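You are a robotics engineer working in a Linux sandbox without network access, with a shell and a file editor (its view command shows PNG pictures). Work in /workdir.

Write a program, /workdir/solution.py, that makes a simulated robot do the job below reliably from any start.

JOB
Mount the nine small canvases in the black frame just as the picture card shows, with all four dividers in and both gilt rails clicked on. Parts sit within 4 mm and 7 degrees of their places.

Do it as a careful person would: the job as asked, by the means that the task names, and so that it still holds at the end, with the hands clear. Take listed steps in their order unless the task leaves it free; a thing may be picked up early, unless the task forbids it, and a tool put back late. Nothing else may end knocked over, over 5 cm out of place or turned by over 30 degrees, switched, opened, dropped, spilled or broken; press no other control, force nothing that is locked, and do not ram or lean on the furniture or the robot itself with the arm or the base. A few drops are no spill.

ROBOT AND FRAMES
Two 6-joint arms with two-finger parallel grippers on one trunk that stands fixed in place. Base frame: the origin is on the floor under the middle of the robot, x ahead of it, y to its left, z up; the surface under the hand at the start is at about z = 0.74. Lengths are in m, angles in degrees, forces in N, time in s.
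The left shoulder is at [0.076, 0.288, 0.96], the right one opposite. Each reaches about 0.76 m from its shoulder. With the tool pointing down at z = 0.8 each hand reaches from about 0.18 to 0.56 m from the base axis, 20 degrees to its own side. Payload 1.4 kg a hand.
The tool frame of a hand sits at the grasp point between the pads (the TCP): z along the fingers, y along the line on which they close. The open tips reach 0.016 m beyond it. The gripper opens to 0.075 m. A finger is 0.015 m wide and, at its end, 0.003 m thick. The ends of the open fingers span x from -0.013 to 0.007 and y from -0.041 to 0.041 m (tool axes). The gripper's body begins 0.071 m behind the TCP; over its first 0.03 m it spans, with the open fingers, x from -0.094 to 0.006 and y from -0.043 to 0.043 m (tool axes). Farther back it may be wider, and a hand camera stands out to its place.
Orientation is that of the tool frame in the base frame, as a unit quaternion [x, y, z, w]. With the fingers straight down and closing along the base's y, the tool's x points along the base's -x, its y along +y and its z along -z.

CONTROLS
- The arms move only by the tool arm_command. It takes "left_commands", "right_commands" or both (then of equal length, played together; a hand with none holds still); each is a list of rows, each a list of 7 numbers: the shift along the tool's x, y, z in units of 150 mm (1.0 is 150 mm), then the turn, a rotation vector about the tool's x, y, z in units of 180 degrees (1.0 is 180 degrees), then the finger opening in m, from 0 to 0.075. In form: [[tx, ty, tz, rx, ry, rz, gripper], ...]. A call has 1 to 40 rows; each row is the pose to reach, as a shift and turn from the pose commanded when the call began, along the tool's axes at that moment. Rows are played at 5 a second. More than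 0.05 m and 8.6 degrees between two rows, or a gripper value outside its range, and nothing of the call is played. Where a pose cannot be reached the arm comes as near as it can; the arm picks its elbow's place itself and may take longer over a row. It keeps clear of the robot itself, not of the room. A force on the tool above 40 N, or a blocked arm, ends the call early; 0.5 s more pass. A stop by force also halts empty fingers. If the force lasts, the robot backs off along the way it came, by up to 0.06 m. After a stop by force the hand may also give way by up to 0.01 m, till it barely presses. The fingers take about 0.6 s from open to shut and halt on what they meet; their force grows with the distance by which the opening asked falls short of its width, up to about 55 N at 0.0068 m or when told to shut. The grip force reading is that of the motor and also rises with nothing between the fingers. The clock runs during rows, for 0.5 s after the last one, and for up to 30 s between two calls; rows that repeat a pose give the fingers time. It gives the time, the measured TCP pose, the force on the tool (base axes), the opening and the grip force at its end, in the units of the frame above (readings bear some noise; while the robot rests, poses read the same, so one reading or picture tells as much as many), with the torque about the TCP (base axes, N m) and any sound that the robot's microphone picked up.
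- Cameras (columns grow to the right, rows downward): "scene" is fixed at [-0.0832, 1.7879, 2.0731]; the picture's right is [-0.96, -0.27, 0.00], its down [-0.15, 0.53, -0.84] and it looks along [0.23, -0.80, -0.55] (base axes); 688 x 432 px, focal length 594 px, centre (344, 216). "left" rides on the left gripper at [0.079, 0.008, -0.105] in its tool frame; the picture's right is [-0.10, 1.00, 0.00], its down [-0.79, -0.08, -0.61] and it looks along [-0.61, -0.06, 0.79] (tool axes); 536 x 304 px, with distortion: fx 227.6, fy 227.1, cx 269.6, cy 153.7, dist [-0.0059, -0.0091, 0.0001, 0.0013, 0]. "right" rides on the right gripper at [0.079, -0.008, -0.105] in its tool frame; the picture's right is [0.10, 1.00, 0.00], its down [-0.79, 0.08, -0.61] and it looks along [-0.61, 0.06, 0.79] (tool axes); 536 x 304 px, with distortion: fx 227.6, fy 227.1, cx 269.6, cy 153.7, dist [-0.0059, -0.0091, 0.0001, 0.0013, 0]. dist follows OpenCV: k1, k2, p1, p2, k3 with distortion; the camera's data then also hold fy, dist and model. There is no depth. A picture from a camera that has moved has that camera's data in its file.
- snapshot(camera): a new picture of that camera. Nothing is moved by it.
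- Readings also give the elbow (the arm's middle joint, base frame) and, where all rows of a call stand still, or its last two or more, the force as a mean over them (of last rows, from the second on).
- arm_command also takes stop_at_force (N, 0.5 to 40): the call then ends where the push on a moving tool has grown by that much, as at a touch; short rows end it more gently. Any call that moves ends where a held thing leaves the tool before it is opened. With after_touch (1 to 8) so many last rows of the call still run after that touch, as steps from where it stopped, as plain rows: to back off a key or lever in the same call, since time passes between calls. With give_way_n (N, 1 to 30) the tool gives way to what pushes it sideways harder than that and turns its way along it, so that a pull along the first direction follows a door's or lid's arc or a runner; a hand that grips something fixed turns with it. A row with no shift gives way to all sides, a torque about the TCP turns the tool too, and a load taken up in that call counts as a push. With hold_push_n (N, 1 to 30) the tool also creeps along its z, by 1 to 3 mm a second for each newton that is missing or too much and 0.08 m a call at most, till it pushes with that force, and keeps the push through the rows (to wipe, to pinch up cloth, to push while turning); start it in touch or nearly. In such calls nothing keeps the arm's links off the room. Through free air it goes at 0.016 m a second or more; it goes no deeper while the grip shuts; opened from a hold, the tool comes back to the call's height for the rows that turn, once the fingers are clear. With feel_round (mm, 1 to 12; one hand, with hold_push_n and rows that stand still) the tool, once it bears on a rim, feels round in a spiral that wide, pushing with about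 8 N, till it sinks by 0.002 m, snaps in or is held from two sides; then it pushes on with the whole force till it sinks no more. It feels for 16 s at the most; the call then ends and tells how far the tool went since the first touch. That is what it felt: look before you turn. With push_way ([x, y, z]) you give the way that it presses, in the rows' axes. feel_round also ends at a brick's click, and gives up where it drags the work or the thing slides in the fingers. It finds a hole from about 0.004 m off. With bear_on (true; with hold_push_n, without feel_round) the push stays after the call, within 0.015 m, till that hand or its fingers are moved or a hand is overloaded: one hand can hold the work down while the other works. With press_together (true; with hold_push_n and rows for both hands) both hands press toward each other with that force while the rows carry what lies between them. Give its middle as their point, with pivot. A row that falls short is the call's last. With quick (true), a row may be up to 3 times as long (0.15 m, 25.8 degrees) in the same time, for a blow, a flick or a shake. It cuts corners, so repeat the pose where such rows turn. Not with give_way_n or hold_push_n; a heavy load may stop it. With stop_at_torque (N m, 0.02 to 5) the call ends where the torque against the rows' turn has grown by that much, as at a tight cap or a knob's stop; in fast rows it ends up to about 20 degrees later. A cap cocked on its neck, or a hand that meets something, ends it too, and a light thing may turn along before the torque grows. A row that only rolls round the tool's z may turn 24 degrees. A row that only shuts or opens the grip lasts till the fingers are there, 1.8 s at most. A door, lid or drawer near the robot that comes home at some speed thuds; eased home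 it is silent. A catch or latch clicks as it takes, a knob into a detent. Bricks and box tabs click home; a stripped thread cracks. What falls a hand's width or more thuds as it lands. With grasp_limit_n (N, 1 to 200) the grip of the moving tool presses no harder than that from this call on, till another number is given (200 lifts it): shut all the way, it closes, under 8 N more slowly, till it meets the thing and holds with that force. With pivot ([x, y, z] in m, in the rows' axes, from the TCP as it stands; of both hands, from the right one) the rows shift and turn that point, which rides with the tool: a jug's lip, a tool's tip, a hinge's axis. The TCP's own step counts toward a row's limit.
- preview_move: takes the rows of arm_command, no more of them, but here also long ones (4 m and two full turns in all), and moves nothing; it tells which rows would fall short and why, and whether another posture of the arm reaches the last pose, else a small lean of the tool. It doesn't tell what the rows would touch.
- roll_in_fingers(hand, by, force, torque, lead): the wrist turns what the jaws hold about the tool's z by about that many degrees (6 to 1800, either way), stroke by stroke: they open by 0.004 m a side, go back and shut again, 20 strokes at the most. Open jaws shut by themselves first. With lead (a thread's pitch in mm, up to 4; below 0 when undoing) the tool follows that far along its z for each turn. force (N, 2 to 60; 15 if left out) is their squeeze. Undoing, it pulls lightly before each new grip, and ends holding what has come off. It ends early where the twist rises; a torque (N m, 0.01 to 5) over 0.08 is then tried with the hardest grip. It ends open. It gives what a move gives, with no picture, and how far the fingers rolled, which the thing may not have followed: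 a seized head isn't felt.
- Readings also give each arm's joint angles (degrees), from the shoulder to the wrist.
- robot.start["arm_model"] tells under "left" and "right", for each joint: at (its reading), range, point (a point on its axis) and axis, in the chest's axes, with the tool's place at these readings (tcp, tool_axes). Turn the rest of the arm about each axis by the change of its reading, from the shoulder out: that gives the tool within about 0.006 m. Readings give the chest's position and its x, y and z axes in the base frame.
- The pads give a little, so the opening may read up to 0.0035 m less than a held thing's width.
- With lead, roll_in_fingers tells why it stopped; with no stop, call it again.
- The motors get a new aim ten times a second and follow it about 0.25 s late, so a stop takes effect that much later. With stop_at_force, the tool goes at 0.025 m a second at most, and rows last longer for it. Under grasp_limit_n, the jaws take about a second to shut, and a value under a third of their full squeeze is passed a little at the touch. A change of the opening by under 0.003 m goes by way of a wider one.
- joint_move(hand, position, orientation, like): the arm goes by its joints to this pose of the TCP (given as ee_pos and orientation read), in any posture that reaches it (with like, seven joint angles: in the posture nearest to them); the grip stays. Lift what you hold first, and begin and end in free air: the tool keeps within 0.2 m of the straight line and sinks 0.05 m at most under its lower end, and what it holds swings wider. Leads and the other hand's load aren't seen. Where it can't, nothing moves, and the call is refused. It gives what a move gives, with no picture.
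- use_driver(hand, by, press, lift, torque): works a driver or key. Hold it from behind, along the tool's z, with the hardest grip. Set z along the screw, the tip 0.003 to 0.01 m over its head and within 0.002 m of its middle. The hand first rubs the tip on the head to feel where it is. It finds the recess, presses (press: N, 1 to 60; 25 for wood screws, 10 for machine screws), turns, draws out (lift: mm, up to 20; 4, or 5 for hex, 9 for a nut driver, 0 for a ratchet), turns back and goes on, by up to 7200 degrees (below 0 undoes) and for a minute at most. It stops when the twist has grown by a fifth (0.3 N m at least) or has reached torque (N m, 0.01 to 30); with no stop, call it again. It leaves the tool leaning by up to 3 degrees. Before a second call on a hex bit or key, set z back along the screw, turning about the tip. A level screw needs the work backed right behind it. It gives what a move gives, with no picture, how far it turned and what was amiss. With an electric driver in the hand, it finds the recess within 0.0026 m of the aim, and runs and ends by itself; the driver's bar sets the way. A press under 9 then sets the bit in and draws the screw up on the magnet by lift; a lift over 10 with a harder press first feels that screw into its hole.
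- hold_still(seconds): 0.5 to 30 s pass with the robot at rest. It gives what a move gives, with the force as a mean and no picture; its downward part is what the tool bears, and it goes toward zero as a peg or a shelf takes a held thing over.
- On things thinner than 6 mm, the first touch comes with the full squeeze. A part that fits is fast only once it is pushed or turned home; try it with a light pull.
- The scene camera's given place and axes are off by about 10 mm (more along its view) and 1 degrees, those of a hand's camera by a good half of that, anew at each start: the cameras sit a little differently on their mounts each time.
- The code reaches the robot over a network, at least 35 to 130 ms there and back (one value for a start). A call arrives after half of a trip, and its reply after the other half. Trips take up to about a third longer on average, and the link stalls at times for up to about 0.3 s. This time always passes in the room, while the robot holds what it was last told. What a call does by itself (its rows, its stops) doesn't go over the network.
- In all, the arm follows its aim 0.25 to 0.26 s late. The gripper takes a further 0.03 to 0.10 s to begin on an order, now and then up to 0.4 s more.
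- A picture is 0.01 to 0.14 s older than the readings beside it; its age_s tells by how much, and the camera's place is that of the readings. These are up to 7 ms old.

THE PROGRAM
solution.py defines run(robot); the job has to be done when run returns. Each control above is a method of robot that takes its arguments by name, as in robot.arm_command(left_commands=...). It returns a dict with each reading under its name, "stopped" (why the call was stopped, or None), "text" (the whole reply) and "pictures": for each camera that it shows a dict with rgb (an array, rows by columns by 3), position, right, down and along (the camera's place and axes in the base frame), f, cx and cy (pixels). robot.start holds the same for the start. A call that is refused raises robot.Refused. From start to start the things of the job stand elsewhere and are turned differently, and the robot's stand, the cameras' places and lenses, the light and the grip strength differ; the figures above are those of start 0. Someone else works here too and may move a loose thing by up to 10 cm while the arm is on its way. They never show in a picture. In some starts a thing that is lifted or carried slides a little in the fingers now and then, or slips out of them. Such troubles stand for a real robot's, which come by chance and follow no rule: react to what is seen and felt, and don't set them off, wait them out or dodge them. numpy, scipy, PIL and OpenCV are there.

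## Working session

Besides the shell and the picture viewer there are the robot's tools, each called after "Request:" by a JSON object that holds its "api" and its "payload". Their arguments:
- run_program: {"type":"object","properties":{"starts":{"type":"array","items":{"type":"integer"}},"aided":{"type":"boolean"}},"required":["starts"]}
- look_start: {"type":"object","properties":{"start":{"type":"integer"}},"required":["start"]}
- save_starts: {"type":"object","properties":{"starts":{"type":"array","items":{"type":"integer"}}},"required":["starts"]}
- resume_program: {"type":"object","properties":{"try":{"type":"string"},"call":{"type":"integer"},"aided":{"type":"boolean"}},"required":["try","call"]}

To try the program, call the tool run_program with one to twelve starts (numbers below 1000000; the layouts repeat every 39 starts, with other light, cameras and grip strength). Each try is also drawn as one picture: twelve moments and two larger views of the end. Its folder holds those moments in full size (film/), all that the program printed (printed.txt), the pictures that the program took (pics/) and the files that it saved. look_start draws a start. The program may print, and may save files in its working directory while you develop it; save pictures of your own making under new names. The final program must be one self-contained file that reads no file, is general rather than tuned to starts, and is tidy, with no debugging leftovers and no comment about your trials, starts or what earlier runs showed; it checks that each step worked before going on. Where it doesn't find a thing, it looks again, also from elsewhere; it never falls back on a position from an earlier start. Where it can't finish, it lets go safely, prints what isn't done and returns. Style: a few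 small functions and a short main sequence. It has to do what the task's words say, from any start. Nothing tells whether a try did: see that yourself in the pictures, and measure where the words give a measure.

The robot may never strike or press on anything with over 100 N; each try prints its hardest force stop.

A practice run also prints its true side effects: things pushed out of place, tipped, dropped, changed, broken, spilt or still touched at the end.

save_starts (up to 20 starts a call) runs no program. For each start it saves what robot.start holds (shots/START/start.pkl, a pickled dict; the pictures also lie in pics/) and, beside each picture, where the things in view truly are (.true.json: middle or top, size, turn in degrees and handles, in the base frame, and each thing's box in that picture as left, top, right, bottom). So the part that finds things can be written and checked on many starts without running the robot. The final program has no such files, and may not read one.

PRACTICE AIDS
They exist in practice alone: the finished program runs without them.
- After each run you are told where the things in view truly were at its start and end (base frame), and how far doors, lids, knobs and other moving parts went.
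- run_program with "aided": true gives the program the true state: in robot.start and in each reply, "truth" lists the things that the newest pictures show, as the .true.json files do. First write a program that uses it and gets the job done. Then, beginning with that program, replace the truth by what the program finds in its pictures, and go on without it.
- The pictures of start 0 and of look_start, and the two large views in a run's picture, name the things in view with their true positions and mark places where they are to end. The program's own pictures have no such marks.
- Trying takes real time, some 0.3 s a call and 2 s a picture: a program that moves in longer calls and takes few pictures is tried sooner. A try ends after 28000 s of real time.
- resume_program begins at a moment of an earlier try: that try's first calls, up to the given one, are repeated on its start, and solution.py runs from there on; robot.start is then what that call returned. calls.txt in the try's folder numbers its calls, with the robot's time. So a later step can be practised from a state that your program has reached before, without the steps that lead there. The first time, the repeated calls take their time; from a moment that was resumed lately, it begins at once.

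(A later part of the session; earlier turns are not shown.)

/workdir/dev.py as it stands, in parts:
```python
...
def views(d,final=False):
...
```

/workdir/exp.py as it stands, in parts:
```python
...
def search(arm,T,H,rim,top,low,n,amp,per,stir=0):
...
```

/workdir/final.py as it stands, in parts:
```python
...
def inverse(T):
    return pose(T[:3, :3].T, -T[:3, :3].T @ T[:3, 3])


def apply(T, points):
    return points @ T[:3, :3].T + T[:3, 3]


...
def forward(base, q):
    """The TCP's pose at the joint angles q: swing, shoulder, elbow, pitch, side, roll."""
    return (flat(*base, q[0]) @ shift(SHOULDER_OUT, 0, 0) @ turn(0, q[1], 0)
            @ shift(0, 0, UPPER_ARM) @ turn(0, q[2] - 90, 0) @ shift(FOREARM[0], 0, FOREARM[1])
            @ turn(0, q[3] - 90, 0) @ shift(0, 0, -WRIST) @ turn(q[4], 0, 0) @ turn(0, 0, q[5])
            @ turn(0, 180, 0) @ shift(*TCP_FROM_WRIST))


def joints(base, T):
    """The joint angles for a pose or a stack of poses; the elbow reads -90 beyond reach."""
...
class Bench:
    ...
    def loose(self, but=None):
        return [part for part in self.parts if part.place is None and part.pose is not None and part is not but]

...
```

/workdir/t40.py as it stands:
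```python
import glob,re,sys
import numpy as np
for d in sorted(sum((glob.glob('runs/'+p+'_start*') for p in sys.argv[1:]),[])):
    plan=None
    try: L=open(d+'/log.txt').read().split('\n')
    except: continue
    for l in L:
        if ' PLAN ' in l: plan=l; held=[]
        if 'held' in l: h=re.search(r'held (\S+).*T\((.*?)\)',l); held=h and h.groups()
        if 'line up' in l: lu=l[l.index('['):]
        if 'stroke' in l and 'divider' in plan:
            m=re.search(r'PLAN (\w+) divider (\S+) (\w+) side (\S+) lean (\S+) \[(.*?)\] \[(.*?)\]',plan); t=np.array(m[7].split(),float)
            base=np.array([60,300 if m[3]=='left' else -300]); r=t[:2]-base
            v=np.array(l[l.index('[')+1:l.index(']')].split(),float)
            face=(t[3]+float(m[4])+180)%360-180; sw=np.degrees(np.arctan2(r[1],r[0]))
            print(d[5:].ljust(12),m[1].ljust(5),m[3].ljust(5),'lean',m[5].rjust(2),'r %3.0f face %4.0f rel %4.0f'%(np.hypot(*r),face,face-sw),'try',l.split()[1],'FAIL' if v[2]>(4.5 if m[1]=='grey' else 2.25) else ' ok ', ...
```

```bash
cd /workdir; f(){ sed -n "$2p" runs/036_start$1/log.txt | grep -v "anchor\|CHECKP" | cut -c1-210; }; echo 16; f 16 425,440; echo 27; f 27 284,307; echo 13; f 13 250,268;  f 13 294,342
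```

```text
16
   TEXT right right hand out of reach, approached as far as the arm can: row 1 (row 1: the arm is stretched; short by 0.013 m and 1.0 degrees)
      settle [-315.2    82.7   231.     -0.74   -3.31    0.03]
   TEXT right right hand out of reach, approached as far as the arm can: row 1 (row 1: the arm is stretched; short by 0.009 m and 2.0 degrees)
   TEXT right right hand out of reach, approached as far as the arm can: row 1 (row 1: the arm is stretched; short by 0.013 m and 2.0 degrees)
   TEXT right right hand out of reach, approached as far as the arm can: row 1 (row 1: the arm is stretched; short by 0.019 m and 1.0 degrees)
   TEXT right right hand out of reach, approached as far as the arm can: row 1 (row 1: the arm is stretched; short by 0.015 m and 0.0 degrees)
27
    held 0.58 [ 0.06  0.3   0.18 -0.44  1.21  0.07] T(-1 -7 1 tilt 1/1) n 142
   line up 0 [-1.46  0.64 33.91 -0.75 -0.31 -0.04]
      settle [-0.99  0.41 -0.05 -0.13  0.16 -0.03]
      settle [-1.1  -0.58 -1.77 -0.13  0.04 -0.03]
      settle [ 0.29 -0.16  0.71  0.11  0.05  0.2 ]
    frame 0.76 [ 0.05  0.12 -0.08  0.1   0.1  -0.07]
    held 0.71 [ -3.06  -0.06   3.82   0.01 -15.77  -0.2 ] T(5 -6 -5 tilt 1/16) n 143
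   line up 1 [ 0.1  -2.87  4.62 15.63  0.06  0.06]
      settle [-1.04  0.54  1.04  0.05  0.27  0.15]
      settle [-0.37 -0.81  2.3   0.26  0.17 -0.11]
      settle [-0.26 -0.26  0.04 -0.3   0.15  0.09]
    frame 0.72 [ 0.34  0.86  0.83 -0.15 -0.05 -0.04]
    held 0.75 [  4.58  -0.09  -0.56   0.09 -11.13   0.  ] T(2 -6 -5 tilt 15/11) n 144
   line up 2 [ 0.12  3.32 -1.33 11.11 -0.14  0.15]
      settle [-24.35 -19.92   0.2    0.8   -0.66  -0.4 ]
      settle [-3.04 -3.4  -1.78  3.08 -5.   -0.11]
   TEXT right right hand out of reach, approached as far as the arm can: row 1 (row 1: joint 4 at its end (1 is at the shoulder); short by 0.005 m and 3.0 degrees)
   TEXT right right hand out of reach, approached as far as the arm can: row 2 (row 2: joint 4 at its end (1 is at the shoulder); short by 0.008 m and 5.0 degrees)
   TEXT right right hand out of reach, approached as far as the arm can: row 2 (row 2: joint 4 at its end (1 is at the shoulder); short by 0.017 m and 7.0 degrees)
13
      settle [-2.99 -1.37 -3.68 -0.32  0.63  0.17]
      settle [ 0.04 -0.06 -0.19  0.09 -0.06 -0.1 ]
    frame 0.88 [-0.27 -1.05  0.66 -0.24  0.   -0.32]
    held 0.70 [-2.08 -0.7   0.26  0.31 -3.51  0.3 ] T(4 -9 -0 tilt 1/3) n 96
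   line up 1 [-0.12  2.98 -0.84 -3.32 -0.41  0.51]
      settle [ 1.03  0.85  2.42  0.04 -0.32 -0.03]
      settle [ 0.01  0.03 -0.11 -0.07 -0.07 -0.05]
    frame 0.85 [-0.53  0.42 -0.15 -0.03 -0.01 -0.19]
    held 0.69 [ -6.37   1.18   1.86  -0.09 -16.59  -0.09] T(13 -10 -5 tilt 2/17) n 97
   line up 2 [  1.89   5.89   1.87 -16.63   0.16   0.07]
      settle [-15.14 -13.33   6.04   0.52  -1.31   0.1 ]
   TEXT right right hand out of reach, approached as far as the arm can: row 1 (row 1: the arm can't take that pose from this posture; short by 0.005 m and 1.0 degrees)
   TEXT right right hand out of reach, approached as far as the arm can: row 1 (row 1: joint 4 at its end (1 is at the shoulder); short by 0.012 m and 1.0 degrees)
   TEXT right right hand out of reach, approached as far as the arm can: row 1 (row 1: the arm can't take that pose from this posture; short by 0.013 m and 3.0 degrees)
679 PLAN tree canvas 2.1 right side -90 lean 20 [ 390. -206.  737.  148.] [460.  23. 746.  91.] True 
    loose 0.94 [ 1.2   0.13  1.52 -0.67 -0.02 -0.07] [1.21 0.53 0.71 0.53] T(-5 6 2 tilt 0/1) n 99
      settle [-0.41  0.04 -0.24 -0.04  0.28 -0.01]
    at 0.81 [ 0.28  0.76 -0.09 -0.94 -1.08  0.19] T(-6 6 2 tilt 0/1) n 100
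    gap 49.0
    held 0.81 [ 0.78 -0.2   0.4   0.01  0.34  0.09] T(-7 -4 2 tilt 0/1) n 101
    frame 0.88 [ 0.29  0.34 -0.16  0.   -0.12  0.16]
    held 0.67 [-0.25 -0.11 -0.24 -0.51  1.78  0.35] T(1 -10 1 tilt 1/2) n 102
   line up 0 [-0.94  3.56 32.46  1.94  0.53  0.2 ]
      settle [-1.47 -1.57 -1.47 -0.12  0.32 -0.19]
      settle [ 0.31  0.93 -2.05 -0.06 -0.04  0.17]
      settle [-0.87 -0.97 -0.86 -0.16  0.09  0.04]
      settle [ 1.27  0.77  3.55 -0.02 -0.15 -0.06]
    frame 0.88 [-0.05 -0.27  0.12 -0.07  0.1  -0.15]
    held 0.53 [-0.27 -0.12 -0.27 -0.22 -1.79 -0.22] T(2 -10 1 tilt 1/2) n 103
   line up 1 [ 0.8  -0.84  3.11 -1.87  0.14 -0.13]
      settle [ 1.    0.16  0.77  0.22 -0.13 -0.17]
      settle [-1.55 -0.45 -2.46 -0.07  0.09  0.13]
      settle [ 0.5   0.38  2.26  0.09 -0.13 -0.08]
      settle [-0.42  0.06 -1.12 -0.18  0.32  0.11]
    frame 0.87 [-0.48 -0.5  -0.06  0.06  0.    0.09]
    held 0.68 [-1.75 -0.67  0.28  0.07 -3.49  0.19] T(4 -8 1 tilt 1/3) n 104
   line up 2 [-0.3   2.86 -0.76 -3.23  0.1   0.21]
      settle [ 0.98  0.36  1.08  0.16 -0.24  0.04]
      settle [-0.14  0.46 -0.39 -0.2   0.    0.11]
      settle [-0.73 -0.45 -0.26  0.04  0.12  0.03]
      settle [ 0.37 -0.37 -2.07  0.06  0.23 -0.08]
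    frame 0.85 [-0.6   0.2   0.02 -0.02 -0.2   0.05]
    held 0.62 [-3.43 -1.2   1.75  0.07 -2.98  0.03] T(8 -7 -1 tilt 5/3) n 105
   line up 3 [-0.94  2.98 -0.38 -2.73  0.07 -0.11]
      settle [ 0.47  0.85  1.49  0.02 -0.1   0.14]
      settle [-0.06  0.74  0.33  0.03 -0.45  0.03]
      settle [ 0.46 -0.28 -0.06  0.28 -0.22 -0.17]
      settle [ 0.5  -0.05  2.02 -0.19  0.25 -0.11]
    frame 0.84 [-0.28  0.55 -1.04  0.08  0.01  0.03]
   stroke 0 [ 2.31  1.12 13.11  0.59 -0.09  0.17] [] TRUE(3 -8 z 10..15 yaw 0) n 106
    frame 0.84 [ 1.3   0.25  1.31 -0.08 -0.02 -0.02]
    held 0.75 [ -0.53   2.04  -0.15  -0.24 -14.31  -0.26] T(11 -10 -3 tilt 7/14) n 107
   line up 0 [ -0.87   2.65  -1.07 -13.62   0.34  -0.03]
      settle [-19.35 -15.28   4.63   0.81  -1.29   0.05]
   TEXT right right hand out of reach, approached as far as the arm can: row 1 (row 1: the arm can't take that pose from this posture; short by 0.007 m and 1.0 degrees)
   TEXT right right hand out of reach, approached as far as the arm can: row 1 (row 1: joint 4 at its end (1 is at the shoulder); short by 0.013 m and 1.0 degrees)
   TEXT right right hand out of reach, approached as far as the arm can: row 1 (row 1: the arm can't take that pose from this posture; short by 0.009 m and 2.0 degrees)
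```

```bash
cd /workdir; python3 t40.py 036 | cut -c1-200; grep -h "ends \[" runs/036*/log.txt | awk '{print}' | python3 -c "
import sys,re
rows=[[float(x) for x in re.findall(r'-?\d+\.\d+',l.replace('np.float64','').replace('np.float32',''))] for l in sys.stdin]
print(len(rows)); 
for r in rows:
    if abs(r[2])>3: print(r)
"
```

```text
036_start10  grey  left  lean  0 r 409 face   -2 rel   27 try 0  ok  [1.3 0.2 0.1 0.6] TRUE(-0 1 z 0..1 yaw 0)
036_start10  grey  left  lean  0 r 442 face   -4 rel   32 try 0  ok  [ 1.3  0.1 -0.5  0.2] TRUE(0 0 z 0..0 yaw 0)
036_start10  white left  lean  0 r 395 face  -94 rel  -60 try 0  ok  [ 1.   0.3 -1.1 -0.4] TRUE(0 0 z 0..1 yaw 0)
036_start10  white left  lean  0 r 450 face  -94 rel  -64 try 0  ok  [ 0.9  0.3 -0.6 -0.2] TRUE(-0 1 z 0..3 yaw 0)
036_start13  grey  left  lean  0 r 453 face    1 rel   45 try 0 FAIL [ 0.5  1.   7.5 -0. ] TRUE(-2 -6 z 0..10 yaw 1)
036_start13  grey  left  lean  0 r 424 face    0 rel   37 try 0  ok  [ 1.6 -0.8 -1.4  0.1] TRUE(0 1 z 0..0 yaw 0)
036_start13  grey  left  lean  0 r 464 face    0 rel   43 try 0  ok  [ 1.3 -0.8 -0.4 -0.1] TRUE(1 0 z 0..1 yaw 0)
036_start13  white left  lean  0 r 417 face  -91 rel  -48 try 0  ok  [ 0.3  0.4  0.6 -0.1] TRUE(-1 1 z 0..0 yaw 0)
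036_start13  white left  lean  0 r 467 face  -90 rel  -52 try 0  ok  [ 0.2 -0.1 -0.1 -0. ] TRUE(0 1 z 0..0 yaw 0)
036_start16  grey  left  lean  0 r 429 face   -1 rel   39 try 0  ok  [ 1.3 -0.7  0.1 -0.2] TRUE(-0 1 z 0..1 yaw 0)
036_start16  grey  left  lean  8 r 473 face   -1 rel   45 try 0  ok  [ 1.2 -0.6 -0.2 -0.2] TRUE(-0 1 z 0..0 yaw 0)
036_start16  white left  lean  0 r 424 face  -92 rel  -46 try 0  ok  [ 0.9 -0.4 -1.7 -0.3] TRUE(-0 1 z 0..1 yaw 0)
036_start16  white left  lean  8 r 472 face  -91 rel  -51 try 0  ok  [-0.   0.   0.2  0.2] TRUE(-0 0 z 0..0 yaw 0)
036_start17  grey  left  lean  0 r 486 face    1 rel   48 try 0  ok  [ 1.4 -0.1 -0.4  0.3] TRUE(0 1 z 0..0 yaw 0)
036_start17  grey  left  lean  8 r 535 face    0 rel   51 try 0  ok  [ 1.2 -1.2 -0.8 -0.1] TRUE(0 0 z 0..0 yaw 0)
036_start17  white right lean  0 r 373 face   91 rel   55 try 0  ok  [ 1.5 -0.  -2.1 -0.1] TRUE(0 0 z 0..3 yaw 1)
036_start17  white left  lean  8 r 525 face  -90 rel  -44 try 0  ok  [ 0.4  0.4 -0.6  0.4] TRUE(0 1 z 0..0 yaw 0)
036_start20  grey  left  lean  0 r 458 face   -2 rel   41 try 0  ok  [ 0.7 -0.  -0.2  0.2] TRUE(-0 1 z 0..0 yaw 0)
036_start20  grey  left  lean  0 r 508 face   -4 rel   45 try 0  ok  [ 1.3 -0.7 -1.   0.2] TRUE(-0 1 z 0..0 yaw 0)
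036_start20  white left  lean  0 r 460 face  -94 rel  -44 try 0  ok  [0.1 0.3 1.8 0.2] TRUE(0 0 z 0..3 yaw 0)
036_start20  white left  lean  0 r 507 face  -94 rel  -50 try 0  ok  [ 0.1 -0.   0.9  0.2] TRUE(-0 1 z 0..0 yaw 0)
036_start21  grey  left  lean  0 r 450 face    1 rel   44 try 0  ok  [ 1.5 -0.4 -0.8  0. ] TRUE(0 1 z 0..0 yaw 0)
036_start21  grey  left  lean  0 r 497 face    1 rel   49 try 0  ok  [ 1.4  0.2 -0.7  0.6] TRUE(0 0 z 0..0 yaw 0)
036_start21  white left  lean  0 r 449 face  -89 rel  -40 try 0  ok  [-0.  -0.1  0.2 -0.1] TRUE(0 0 z 0..0 yaw 0)
036_start21  white left  lean  0 r 494 face  -89 rel  -46 try 0  ok  [-0.5 -0.   1.9  0.1] TRUE(-1 -1 z 0..0 yaw 0)
036_start25  grey  left  lean  0 r 462 face    0 rel   40 try 0  ok  [ 0.6 -0.1 -0.8  0.1] TRUE(0 0 z 0..0 yaw 0)
036_start25  grey  left  lean  8 r 509 face    0 rel   46 try 0  ok  [ 1.  -0.7 -0.6  0.1] TRUE(0 1 z 0..0 yaw 0)
036_start25  white left  lean  0 r 460 face  -90 rel  -44 try 0  ok  [0.1 0.2 0.6 0.1] TRUE(0 0 z 0..0 yaw 0)
036_start25  white left  lean  8 r 509 face  -90 rel  -49 try 0  ok  [0.4 0.1 0.5 0.2] TRUE(-0 0 z 0..0 yaw 0)
036_start26  grey  left  lean  0 r 433 face    1 rel   41 try 0  ok  [ 1.6 -0.6 -0.4 -0. ] TRUE(0 2 z 0..1 yaw 0)
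036_start26  grey  left  lean  0 r 479 face    1 rel   46 try 0  ok  [ 1.4 -0.3  0.4  0.1] TRUE(0 1 z 0..2 yaw 1)
036_start26  white left  lean  0 r 431 face  -89 rel  -44 try 0  ok  [ 0.2  0.   0.7 -0.2] TRUE(0 0 z 0..1 yaw 0)
036_start26  white left  lean  0 r 479 face  -89 rel  -49 try 0 FAIL [0.2 1.2 3.6 0.4] TRUE(-1 1 z 3..5 yaw 1)
036_start27  grey  left  lean  0 r 439 face    5 rel   46 try 0  ok  [ 1.7 -0.7  0.4 -0.2] TRUE(0 1 z 0..2 yaw 0)
036_start27  grey  left  lean  0 r 487 face    5 rel   51 try 0  ok  [ 0.8 -1.   1.7 -0. ] TRUE(1 1 z 0..3 yaw 0)
036_start27  white left  lean  0 r 439 face  -85 rel  -38 try 0  ok  [ 1.5 -0.  -0.8 -0.1] TRUE(0 1 z 0..0 yaw 0)
036_start27  white left  lean  0 r 482 face  -85 rel  -44 try 0  ok  [ 0.2  0.  -0.5 -0.1] TRUE(-0 0 z 0..0 yaw 0)
036_start28  grey  left  lean  0 r 441 face   -3 rel   35 try 0  ok  [ 1.   0.1 -0.4  0.5] TRUE(0 -1 z 0..0 yaw 0)
036_start28  grey  left  lean  0 r 479 face   -4 rel   41 try 0  ok  [ 1.5 -0.4 -1.   0.3] TRUE(0 -1 z 0..0 yaw 1)
036_start28  white left  lean  0 r 432 face  -94 rel  -50 try 0  ok  [ 0.4 -0.  -1.1  0.4] TRUE(-0 -0 z 0..0 yaw 0)
036_start28  white left  lean  0 r 484 face  -94 rel  -55 try 0  ok  [0.1 0.4 0.1 0.2] TRUE(0 -1 z 0..0 yaw -1)
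036_start8   grey  left  lean  0 r 381 face    4 rel   35 try 0  ok  [-0.5  0.6  3.5  0.6] TRUE(1 1 z 0..0 yaw 1)
036_start8   grey  left  lean  0 r 431 face    4 rel   42 try 0  ok  [0.7 0.1 1.6 0.1] TRUE(-1 1 z 0..0 yaw 0)
036_start8   white left  lean  0 r 385 face  -86 rel  -48 try 0  ok  [ 0.2  0.1 -0.1 -0.2] TRUE(0 1 z 0..0 yaw 0)
036_start8   white left  lean  0 r 436 face  -86 rel  -54 try 0  ok  [0.6 0.  0.1 0.1] TRUE(1 0 z 0..2 yaw 0)
036_start9   grey  left  lean  0 r 448 face   -8 rel   35 try 0  ok  [6.2 2.  2.6 0.3] TRUE(-3 6 z 0..11 yaw 0)
036_start9   grey  left  lean  0 r 456 face   -9 rel   34 try 0  ok  [ 1.4 -0.8 -0.2 -0.2] TRUE(0 1 z 0..1 yaw 0)
036_start9   grey  left  lean  0 r 495 face   -9 rel   41 try 0  ok  [ 1.1 -0.4 -0.1 -0.1] TRUE(-1 1 z 0..1 yaw 0)
036_start9   white left  lean  0 r 448 face  -99 rel  -50 try 0  ok  [ 0.2 -0.5 -0.4  0. ] TRUE(0 1 z 0..0 yaw 0)
036_start9   white left  lean  8 r 497 face  -99 rel  -55 try 0  ok  [-0.5  0.2  1.   0. ] TRUE(0 1 z 0..0 yaw 0)
315
[0.8, 0.41, 4.9, 0.52]
[0.1, 0.17, 10.5, 0.29]/workdir/t40.py:16: SyntaxWarning: invalid escape sequence '\)'
  print(d[5:].ljust(12),m[1].ljust(5),m[3].ljust(5),'lean',m[5].rjust(2),'r %3.0f face %4.0f rel %4.0f'%(np.hypot(*r),face,face-sw),'try',l.split()[1],'FAIL' if v[2]>(4.5 if m[1]=='grey' else 2.25) else ' ok ',v[[0,1,2,5]].round(1),re.search('TRUE.*\)',l)[0] if 'TRUE(' in l else '')
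```

```bash
cd /workdir; cat > t42.py <<'EOF'
# held canvas sequences: truth in the hand frame
exec(open('dev.py').read())
import sys
def seqs(d):
    V=views(d); out=[]; cur=None
    for l in open(d+'/log.txt'):
        m=re.search(r'PLAN (\w+ canvas) \S+ (\w+) side (\S+) lean (\S+)',l)
        if 'PLAN' in l: cur=None
        if m: cur=dict(name=m[1],arm=m[2],side=float(m[3]),lean=float(m[4]),views=[],askew='askew' in l,d=d); out.append(cur)
        m=re.search(r'held (\S+) .* n (\d+)',l)
        if m and cur is not None: cur['views'].append(V[int(m[2])]); cur['views'][-1]['logged']=l.strip()
    return [s for s in out if s['views']]
def handof(m):
    base=np.array([.06,.3 if m['arm']=='left' else -.3,.96]); return forward(m['base'],joints(base,m['reading'])+m['offsets'])
def tr(m,name):
    t=[t for t in m['truth'] or [] if t['name']==name]
    return t[0] if t else None
if __name__=='__main__':
  n=0
  for d in sorted(sum([glob.glob('runs/'+a) for a in sys.argv[1:]],[])):
    for s in seqs(d):
        rows=[]
        for m in s['views']:
            t=tr(m,s['name'])
            if t: rows.append(np.r_[apply(inverse(handof(m)),np.array(t['centre']))*1000,t['tilt'],m['n']])
        rows=np.array(rows); n+=1
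        if len(rows) and (rows[:,3].max()>4.5 or np.ptp(rows[:,2])>6 or np.ptp(rows[:,0])>12): print(d[5:],s['name'],s['lean'],'A'*s['askew'],' | '.join('%.0f %.0f t%.0f n%.0f'%tuple(r[[0,2,3,4]]) for r in rows))
  print(n)
EOF
python3 t42.py '033*' '036*' '03[012]*' '02[6-9]*' | cut -c1-230
```

```text
026_start1 mountain canvas 0.0  -1 18 t0 n118 | -5 19 t2 n119 | -4 19 t1 n120 | -4 19 t5 n121 | -4 19 t5 n122
026_start2 cloud canvas 20.0  -1 25 t1 n126 | -4 22 t5 n127 | -4 21 t3 n128 | -3 22 t2 n129 | -4 22 t2 n130
026_start29 sun canvas 10.0  -1 21 t1 n163 | -3 22 t6 n164 | -4 22 t2 n165
026_start3 bird canvas 0.0  -5 18 t0 n111 | 7 16 t1 n112 | 6 16 t1 n113
026_start3 moon canvas 10.0  -6 19 t1 n127 | 7 17 t1 n128 | 6 17 t0 n129
026_start4 moon canvas 0.0  -11 22 t0 n114 | 12 17 t1 n115 | 14 17 t0 n116 | 13 16 t0 n117Traceback (most recent call last):
  File "/workdir/t42.py", line 21, in <module>
    for s in seqs(d):
             ~~~~^^^
  File "/workdir/t42.py", line 5, in seqs
    V=views(d); out=[]; cur=None
  File "<string>", line 30, in views
FileNotFoundError: [Errno 2] No such file or directory: 'runs/027_start5/views.pkl'
```

```bash
cd /workdir; sed -i "s/    for s in seqs(d):/    for s in (seqs(d) if os.path.exists(d+'\/views.pkl') else []):/; s/np.ptp(rows\[:,0\])>12/np.abs(np.diff(rows[1:,0])).max(initial=0)>4/" t42.py; python3 t42.py '033*' '036*' '03[012]*' '02[2-9]*' | cut -c1-230; grep -n "n 140\|n 139\|n 141\|n 138" runs/033_start11/log.txt
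```

```text
026_start1 mountain canvas 0.0  -1 18 t0 n118 | -5 19 t2 n119 | -4 19 t1 n120 | -4 19 t5 n121 | -4 19 t5 n122
026_start2 cloud canvas 20.0  -1 25 t1 n126 | -4 22 t5 n127 | -4 21 t3 n128 | -3 22 t2 n129 | -4 22 t2 n130
026_start29 sun canvas 10.0  -1 21 t1 n163 | -3 22 t6 n164 | -4 22 t2 n165
033_start11 moon canvas 10.0  -14 20 t1 n144 | -17 14 t0 n145 | -16 14 t1 n146 | -15 14 t1 n147 | -15 14 t1 n148 | -16 14 t2 n150 | -15 14 t2 n151 | -15 14 t2 n152 | -17 15 t4 n154 | -15 14 t4 n155 | -17 14 t4 n156 | -16 14 t4 n15
033_start11 moon canvas 10.0 A -4 19 t16 n250
033_start22 mountain canvas 10.0  22 37 t4 n180 | 2 20 t1 n181 | 1 19 t1 n182 | 2 19 t0 n183
033_start6 moon canvas 30.0  6 16 t1 n160 | 1 24 t1 n161 | 1 24 t1 n162 | 0 24 t1 n163 | 1 24 t1 n164
036_start13 tree canvas 20.0  0 19 t0 n101 | -7 23 t1 n102 | -6 23 t1 n103 | -6 22 t1 n104 | -7 22 t5 n105 | -7 22 t7 n107
036_start13 barn canvas 20.0  -5 20 t1 n162 | -7 24 t1 n163 | -8 24 t2 n164 | -7 24 t1 n165 | -7 22 t10 n166 | -6 23 t1 n168 | -6 24 t16 n169 | -6 24 t16 n170 | -6 25 t16 n171 | -7 25 t17 n173 | -6 24 t18 n174 | -6 25 t17 n175 | -
036_start16 tree canvas 30.0  -1 22 t1 n134 | 15 14 t1 n135 | 14 13 t1 n136 | 14 14 t1 n137 | 15 13 t0 n138
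036_start17 sun canvas 0.0  -1 17 t0 n105 | -2 17 t0 n106 | -1 17 t2 n107 | -1 17 t2 n108 | -2 17 t16 n109 | -2 17 t23 n111
036_start17 sun canvas 0.0  4 19 t0 n115 | -2 18 t0 n116 | -2 19 t1 n117 | -2 20 t17 n118 | -0 20 t18 n119
036_start20 sun canvas 0.0  -5 16 t0 n126 | -3 17 t2 n127 | -2 18 t1 n128 | -4 18 t16 n129 | -3 17 t16 n130 | -4 17 t17 n132 | -3 18 t18 n133 | -4 18 t18 n134 | -3 18 t16 n135 | -3 18 t21 n137 | -3 18 t22 n138 | -3 17 t22 n139 | -
036_start20 sun canvas 0.0  -3 18 t0 n145 | -4 18 t1 n146 | -4 18 t0 n147 | -4 18 t18 n148 | -4 18 t19 n149 | -4 17 t19 n151
036_start21 barn canvas 0.0  4 15 t0 n95 | -0 15 t1 n96 | -1 15 t1 n97 | 1 16 t4 n98 | 1 15 t8 n99
036_start21 mountain canvas 10.0  -10 20 t1 n135 | -3 21 t1 n136 | -4 21 t1 n137 | -2 21 t8 n138 | -3 21 t8 n139
036_start21 tree canvas 30.0  -7 23 t1 n164 | -7 25 t1 n165 | -8 26 t20 n166 | -9 27 t20 n167 | -8 25 t11 n168
036_start21 mountain canvas 0.0 A 1 18 t13 n211
036_start26 moon canvas 20.0  1 16 t0 n103 | -3 19 t1 n104 | -3 19 t0 n105 | -4 19 t1 n106 | -3 18 t8 n107
036_start26 mountain canvas 10.0  -6 18 t0 n147 | -2 20 t1 n148 | -2 20 t1 n149 | -1 20 t7 n150 | -1 21 t13 n151
036_start26 mountain canvas 0.0  -2 16 t0 n170 | -1 17 t1 n171 | -0 17 t1 n172 | 0 17 t1 n173 | -2 17 t15 n174 | -1 17 t25 n176 | -2 17 t8 n177 | -1 16 t1 n178 | -2 16 t15 n179 | -2 17 t11 n181 | -1 17 t15 n182 | -2 17 t15 n183 | 
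036_start26 mountain canvas 0.0  2 17 t0 n191 | -1 17 t1 n192 | -0 17 t1 n193 | -1 17 t1 n194 | -0 17 t1 n195 | -2 17 t14 n197 | -1 17 t1 n198 | -1 17 t1 n199 | -2 18 t15 n200 | -1 17 t27 n202 | -2 17 t28 n203 | -1 17 t27 n204 | -
036_start27 sun canvas 0.0  -3 17 t0 n141 | -1 17 t1 n142 | -1 17 t1 n143 | -2 18 t15 n144
036_start9 mountain canvas 0.0  1 20 t0 n184 | -2 19 t0 n185 | -2 19 t1 n186 | -4 20 t17 n187 | -3 20 t3 n188 | -3 20 t2 n190 | -2 20 t3 n191 | -4 18 t10 n192 | -4 20 t12 n193
478
364:    at 0.65 [-0.71  0.2  -0.9   0.22  0.05 -0.  ] T(-6 -1 2 tilt 0/0) n 138
366:    held 0.90 [ 0.11 -0.18 -0.43 -0.1   0.36 -0.25] T(5 1 3 tilt 0/1) n 139
371:    loose -0.11 [ -1.39   1.07  -5.74   0.13   0.04 -91.02] [-0.73 -0.97 -0.42 -0.26] T(-3 9 6 tilt 0/0) n 140
```

```bash
cd /workdir; sed -n "412,458p" runs/036_start16/log.txt | cut -c1-230; grep -n "fetch" runs/03[36]*/log.txt | cut -c1-170
```

```text
CHECKPOINT 433 mountain canvas
981 PLAN mountain canvas 7.4 right side -90 lean 30 [ 639. -421.  739.  104.] [ 313.  180.  740. -151.] False 
    loose 0.63 [  1.06 -11.56   2.06  -0.84  -0.38   0.1 ] [ 1.19 -0.84 -0.46 -0.8 ] T(-7 13 -1 tilt 0/1) n 156
      settle [-2.31  0.51  8.95 -0.33 -0.98 -0.04]
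      settle [-2.89 -0.3  -2.29 -0.12  0.11 -0.07]
   TEXT right right hand out of reach, approached as far as the arm can: row 3 (row 3: the arm is stretched; short by 0.008 m and 1.0 degrees)
    anchor right [0. 0. 0. 0. 0. 0.]
    anchored [-11.18  -4.18  -7.96   0.86  -1.75  -0.39]
   TEXT right right hand out of reach, approached as far as the arm can: row 2 (row 2: the arm is stretched; short by 0.004 m and 0.0 degrees)
    anchor right [0. 0. 0. 0. 0. 0.]
    anchored [-0.76 -1.43 -3.78  0.04 -0.11  0.11]
   TEXT right right hand out of reach, approached as far as the arm can: row 2 (row 2: the arm is stretched; short by 0.004 m and 0.0 degrees)
    anchor right [0. 0. 0. 0. 0. 0.]
    anchored [ 7.92  2.21  3.38 -0.57  1.21  0.3 ]
   TEXT right right hand out of reach, approached as far as the arm can: row 1 (row 1: the arm is stretched; short by 0.013 m and 1.0 degrees)
    anchor right [0. 0. 0. 0. 0. 0.]
    anchored [-19.91  -6.26 -15.48   1.65  -3.17  -0.87]
      settle [-315.2    82.7   231.     -0.74   -3.31    0.03]
   TEXT right right hand out of reach, approached as far as the arm can: row 1 (row 1: the arm is stretched; short by 0.009 m and 2.0 degrees)
    anchor right [0. 0. 0. 0. 0. 0.]
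    anchored [ 9.9   3.77  6.05 -0.84  1.75  0.5 ]
   TEXT right right hand out of reach, approached as far as the arm can: row 1 (row 1: the arm is stretched; short by 0.013 m and 2.0 degrees)
    anchor right [0. 0. 0. 0. 0. 0.]
    anchored [ 7.81  2.22  4.9  -0.52  1.22  0.53]
   TEXT right right hand out of reach, approached as far as the arm can: row 1 (row 1: the arm is stretched; short by 0.019 m and 1.0 degrees)
    anchor right [0. 0. 0. 0. 0. 0.]
    anchored [-8.69 -1.74 -8.46  0.7  -1.3  -0.32]
   TEXT right right hand out of reach, approached as far as the arm can: row 1 (row 1: the arm is stretched; short by 0.015 m and 0.0 degrees)
    anchor right [0. 0. 0. 0. 0. 0.]
    anchored [-18.35  -4.39 -14.63   1.32  -2.75  -1.01]
   TEXT right right hand out of reach, approached as far as the arm can: row 1 (row 1: the arm is stretched; short by 0.013 m and 1.0 degrees)
    anchor right [0. 0. 0. 0. 0. 0.]
    anchored [-13.42  -3.52 -12.17   1.08  -1.97  -0.57]
   TEXT right right hand out of reach, approached as far as the arm can: row 1 (row 1: the arm is stretched; short by 0.014 m and 1.0 degrees)
    anchor right [0. 0. 0. 0. 0. 0.]
    anchored [ 6.08  3.56  3.8  -0.7   1.22  0.23]
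   TEXT right right hand out of reach, approached as far as the arm can: row 1 (row 1: the arm is stretched; short by 0.035 m and 5.0 degrees)
    anchor right [0. 0. 0. 0. 0. 0.]
    anchored [-6.11 -0.9  -3.75  0.39 -0.88 -0.36]
   TEXT right right hand out of reach, approached as far as the arm can: row 1 (row 1: the arm is stretched; short by 0.035 m and 5.0 degrees)
    anchor right [0. 0. 0. 0. 0. 0.]
    anchored [26.01  6.93 21.01 -1.92  3.72  1.06]
   TEXT right right hand out of reach, approached as far as the arm can: row 1 (row 1: the arm is stretched; short by 0.015 m and 3.0 degrees)
    anchor right [0. 0. 0. 0. 0. 0.]
    anchored [-1.16 -0.58  0.02  0.16 -0.45 -0.06]
  TROUBLE the right arm is stopped: no room
CHECKPOINT 465 mountain canvas
runs/033_start14/log.txt:475:   fetch [656.72 -52.15 738.42   0.74  -0.76 -12.08] 2.1 [ 0. 42. 95.  0.] 17.599278438427874 [0.32 0.05]
runs/033_start14/log.txt:477:   fetch [654.91 -55.02 738.7    0.63  -0.66 -12.51] 2.1 [ 0. 42. 95.  0.] 20.31282562346634 [0.32 0.05]
runs/033_start14/log.txt:522:   fetch [ 700.99 -503.46  736.59   -0.15    0.46 -131.72] 2.5500000000000003 [ 0. 51. 95.  0.] 20.24857978388024 [0.33 9.42]
runs/033_start14/log.txt:524:   fetch [ 698.99 -501.75  738.27   -0.93    1.16 -132.  ] 2.4000000000000004 [ 0. 48. 95.  0.] 14.646468885685714 [0.33 9.39]
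runs/033_start14/log.txt:582:   fetch [ 727.32 -406.21  734.98    0.54    0.03   40.  ] 2.7 [ 0. 54. 95.  0.] 17.208119029792343 [0.35 4.8 ]
runs/033_start14/log.txt:584:   fetch [ 726.28 -406.25  737.68   -1.07   -0.07   39.38] 2.7 [ 0. 54. 95.  0.] 18.2871495384328 [0.35 4.8 ]
runs/033_start14/log.txt:588:   fetch [ 676.86 -398.64  737.68   -1.07   -0.07   39.38] 1.8 [ 0. 36. 95.  0.] 15.73327783724362 [0.34 4.65]
runs/033_start14/log.txt:593:   fetch [ 680.46 -394.51  734.25    0.37   -0.13   40.89] 1.9500000000000002 [ 0. 39. 95.  0.] 21.25503799526946 [0.34 4.41]
runs/033_start14/log.txt:595:   fetch [ 674.35 -394.86  737.77   -0.52   -0.44   40.2 ] 1.8 [ 0. 36. 95.  0.] 19.306075735161336 [0.34 4.47]
runs/036_start16/log.txt:408:   fetch [ 690.62 -424.48  735.95    0.35    0.67  105.24] 2.25 [ 0. 45. 95.  0.] 20.72888143938968 [0.33 4.67]
runs/036_start16/log.txt:410:   fetch [ 687.68 -431.43  738.96   -0.73    1.51  103.59] 2.25 [ 0. 45. 95.  0.] 22.112559001588394 [0.32 5.  ]
runs/036_start20/log.txt:569:   fetch [ 757.06 -346.59  735.6     0.33   -0.17  -87.3 ] 3.1500000000000004 [ 0. 63. 95.  0.] 15.333098267043376 [0.36 0.43]
runs/036_start20/log.txt:571:   fetch [ 750.27 -347.63  738.91    0.16   -1.01  -86.5 ] 3.0 [ 0. 60. 95.  0.] 18.479358234709963 [0.36 0.49]
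runs/036_start28/log.txt:477:   fetch [ 754.36 -281.57  734.59    0.06    0.21  161.8 ] 2.5500000000000003 [ 0. 51. 95.  0.] 17.474473471161296 [0.38 0.28]
runs/036_start28/log.txt:479:   fetch [ 757.34 -280.5   736.76   -1.45    0.49  160.73] 2.5500000000000003 [ 0. 51. 95.  0.] 14.017852577964064 [0.39 0.23]
runs/036_start9/log.txt:501:   fetch [ 705.85 -432.64  734.55    0.4    -0.04   42.96] 2.1 [ 0. 42. 95.  0.] 19.28569471239394 [0.35 0.34]
runs/036_start9/log.txt:503:   fetch [ 701.5  -430.94  738.7    -0.76   -0.64   42.48] 2.1 [ 0. 42. 95.  0.] 20.029977871289333 [0.35 0.26]
```

```bash
cd /workdir; grep -H "loose.*ends" runs/03[36]*/log.txt | sed 's/runs\///; s/\/log.txt://' | awk '{for(i=1;i<=NF;i++) if($i=="ends") e=$(i+1); if (e<0.45 || $3<0.55) print}' | cut -c1-160; grep -c "loose.*ends" runs/03[36]*/log.txt | awk -F: '{s+=$2} END {print s}'; echo; grep -H "    at " runs/03[36]*/log.txt | sed 's/runs\///; s/\/log.txt://' | awk '$3<0.4' | cut -c1-150
```

```text
033_start14    loose 0.00 [ 1.56 -8.11 -0.02 -0.    0.   -0.23] ends -0.01 T(32 -68 3 tilt 0/0) n 217
033_start15    loose 0.87 [10.24 -8.46 -1.91  0.56 -0.04  1.04] ends 0.33 T(-7 4 4 tilt 0/1) n 50
033_start15    loose 0.11 [-0.54  2.24 -0.19 -0.01  0.02 -1.81] ends 0.00 T(-11 6 4 tilt 3/0) n 60
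033_start15    loose 1.00 [-0.02  2.09  0.18  0.05  0.02 -0.  ] ends 0.41 T(2 -4 3 tilt 0/0) n 209
033_start17    loose 0.79 [-4.11  1.61 -0.01  0.    0.22 -1.55] ends -0.18 T(-0 -7 12 tilt 0/0) n 56
033_start17    loose 0.71 [-13.07   1.     0.01  -0.    -0.    -0.25] ends 0.04 T(4 -7 13 tilt 0/0) n 58
033_start22    loose 0.06 [-6.59 -1.66  0.02 -0.   -0.   -0.59] ends 0.01 T(13 -1 0 tilt 0/0) n 75
033_start22    loose 0.15 [  4.96 -11.9    0.81   0.02  -0.     5.82] ends 0.42 T(1 9 -1 tilt 0/0) n 80
033_start22    loose 0.15 [  5.91 -12.03   0.89  -0.02  -0.01   5.59] ends 0.43 T(0 8 -1 tilt 0/0) n 85
033_start22    loose 0.91 [ 3.48 14.73  0.21 -0.01 -0.03  0.12] ends 0.43 T(2 -5 -0 tilt 0/0) n 200
033_start30    loose 0.59 [11.62  8.8   0.09 -0.01  0.    0.77] ends 0.07 T(0 -44 4 tilt 0/1) n 172
033_start37    loose 0.00 [-0.88 -5.19 -0.    0.   -0.    0.28] ends 0.09 T(68 31 -0 tilt 0/0) n 182
033_start37    loose 1.00 [ 1.56  4.33 -0.98  0.67 -0.01  1.1 ] ends 0.40 T(-4 -12 1 tilt 0/1) n 193
033_start8    loose 0.33 [ 0.67 -0.06 -2.45 -0.02  0.03 -0.37] ends 0.78 T(2 3 2 tilt 0/0) n 46
036_start26    loose 0.60 [-9.97 -6.08 -0.35  0.02  0.    0.22] ends 0.01 T(-9 -60 1 tilt 0/1) n 232
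036_start27    loose 0.02 [-3.02 -5.45 -0.1   0.02  0.03  0.86] ends 0.07 T(-24 101 3 tilt 0/2) n 233
036_start9    loose 0.81 [-3.62 -4.67  0.56  0.37 -0.03  0.69] ends 0.17 T(-4 14 1 tilt 3/0) n 62
173

033_start11    at 0.31 [ 0.22 -0.5   0.19 -0.55 -0.37 -0.01] T(6 -2 2 tilt 0/0) n 97
033_start11    at 0.38 [ 0.79  0.4   0.8  -0.52 -1.06 -0.16] T(-6 -2 2 tilt 0/1) n 129
033_start11    at 0.13 [ 0.08  0.28  0.69  0.27 -0.27  0.03] T(8 2 2 tilt 0/0) n 143
033_start13    at 0.39 [ 0.98  0.24  1.42 -0.02 -0.18 -0.1 ] T(-4 -1 2 tilt 0/0) n 66
033_start13    at 0.39 [-0.74  0.15  1.37  0.04 -0.5   0.02] T(-7 -2 2 tilt 0/0) n 74
033_start13    at 0.19 [-0.65 -0.07  0.41 -0.55 -0.16 -0.15] T(-3 2 2 tilt 0/1) n 206
033_start14    at 0.33 [ 0.16  0.38  0.11 -0.31 -0.97  0.09] T(-1 1 3 tilt 0/1) n 123
033_start19    at 0.37 [-0.33  1.16  0.37  0.22 -1.54 -0.14] T(7 -1 4 tilt 0/1) n 135
033_start22    at 0.30 [ 0.13 -1.03  0.89  0.11  0.03 -0.03] T(8 -4 4 tilt 0/0) n 50
033_start22    at 0.36 [-0.81 -0.41 -0.07  0.11 -0.87 -0.03] T(0 -4 1 tilt 0/1) n 56
033_start30    at 0.00 [ 0.07  0.45  0.56 -0.75  0.54  0.22] T(17 -83 4 tilt 0/1) n 173
033_start37    at 0.32 [0.51 1.48 1.09 0.6  0.68 0.07] T(-4 4 0 tilt 0/1) n 89
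033_start5    at 0.33 [-0.77  0.42 -0.19  0.35  0.27  0.08] T(10 -1 3 tilt 0/0) n 37
033_start5    at 0.35 [-0.79  0.37 -0.32  0.11  0.03  0.02] T(8 -0 3 tilt 0/0) n 46
033_start8    at 0.28 [ 1.5   0.05  1.1  -0.32 -0.19  0.07] T(3 1 2 tilt 0/0) n 37
036_start10    at 0.36 [ 0.6  -0.22  0.22  0.01  0.09  0.07] T(0 -2 3 tilt 0/0) n 37
036_start10    at 0.36 [-0.02  0.11  0.02  0.11 -0.69 -0.23] T(-5 -0 5 tilt 0/1) n 162
036_start13    at 0.19 [ 0.65 -1.24  1.36 -0.55 -0.71 -0.02] T(-4 1 2 tilt 0/1) n 199
036_start16    at 0.19 [ 0.65 -0.31  0.51 -0.39 -1.43  0.1 ] T(-13 -4 -2 tilt 0/1) n 143
036_start16    at 0.14 [ 1.    0.3   0.81 -1.37 -2.05  0.05] T(1 20 -14 tilt 0/2) n 158
036_start20    at 0.18 [-0.23 -1.39 -0.54 -0.58 -0.84 -0.34] T(6 3 -0 tilt 0/1) n 174
036_start21    at 0.35 [-0.09 -0.35 -0.14 -0.71  0.16 -0.03] T(-5 -1 5 tilt 0/1) n 42
036_start26    at 0.32 [ 0.58 -0.75  0.61 -0.47 -0.47  0.1 ] T(-4 3 3 tilt 0/0) n 93
036_start26    at 0.00 [-0.43 -0.78 -0.1  -0.69  0.42  0.07] T(-12 -77 1 tilt 0/1) n 233
036_start27    at 0.22 [-2.93  2.83 -6.4   0.19  0.65  0.09] T(-6 0 1 tilt 0/0) n 220
036_start27    at 0.18 [ 0.18 -0.58 -0.53 -0.37 -0.18  0.  ] T(-6 0 1 tilt 0/0) n 221
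036_start8    at 0.39 [ 0.66  0.52  0.32 -0.57  0.02  0.1 ] T(-3 4 -2 tilt 0/1) n 37
036_start8    at 0.32 [-0.46  0.04 -0.15 -0.03  0.07  0.04] T(-0 1 0 tilt 0/0) n 45
```

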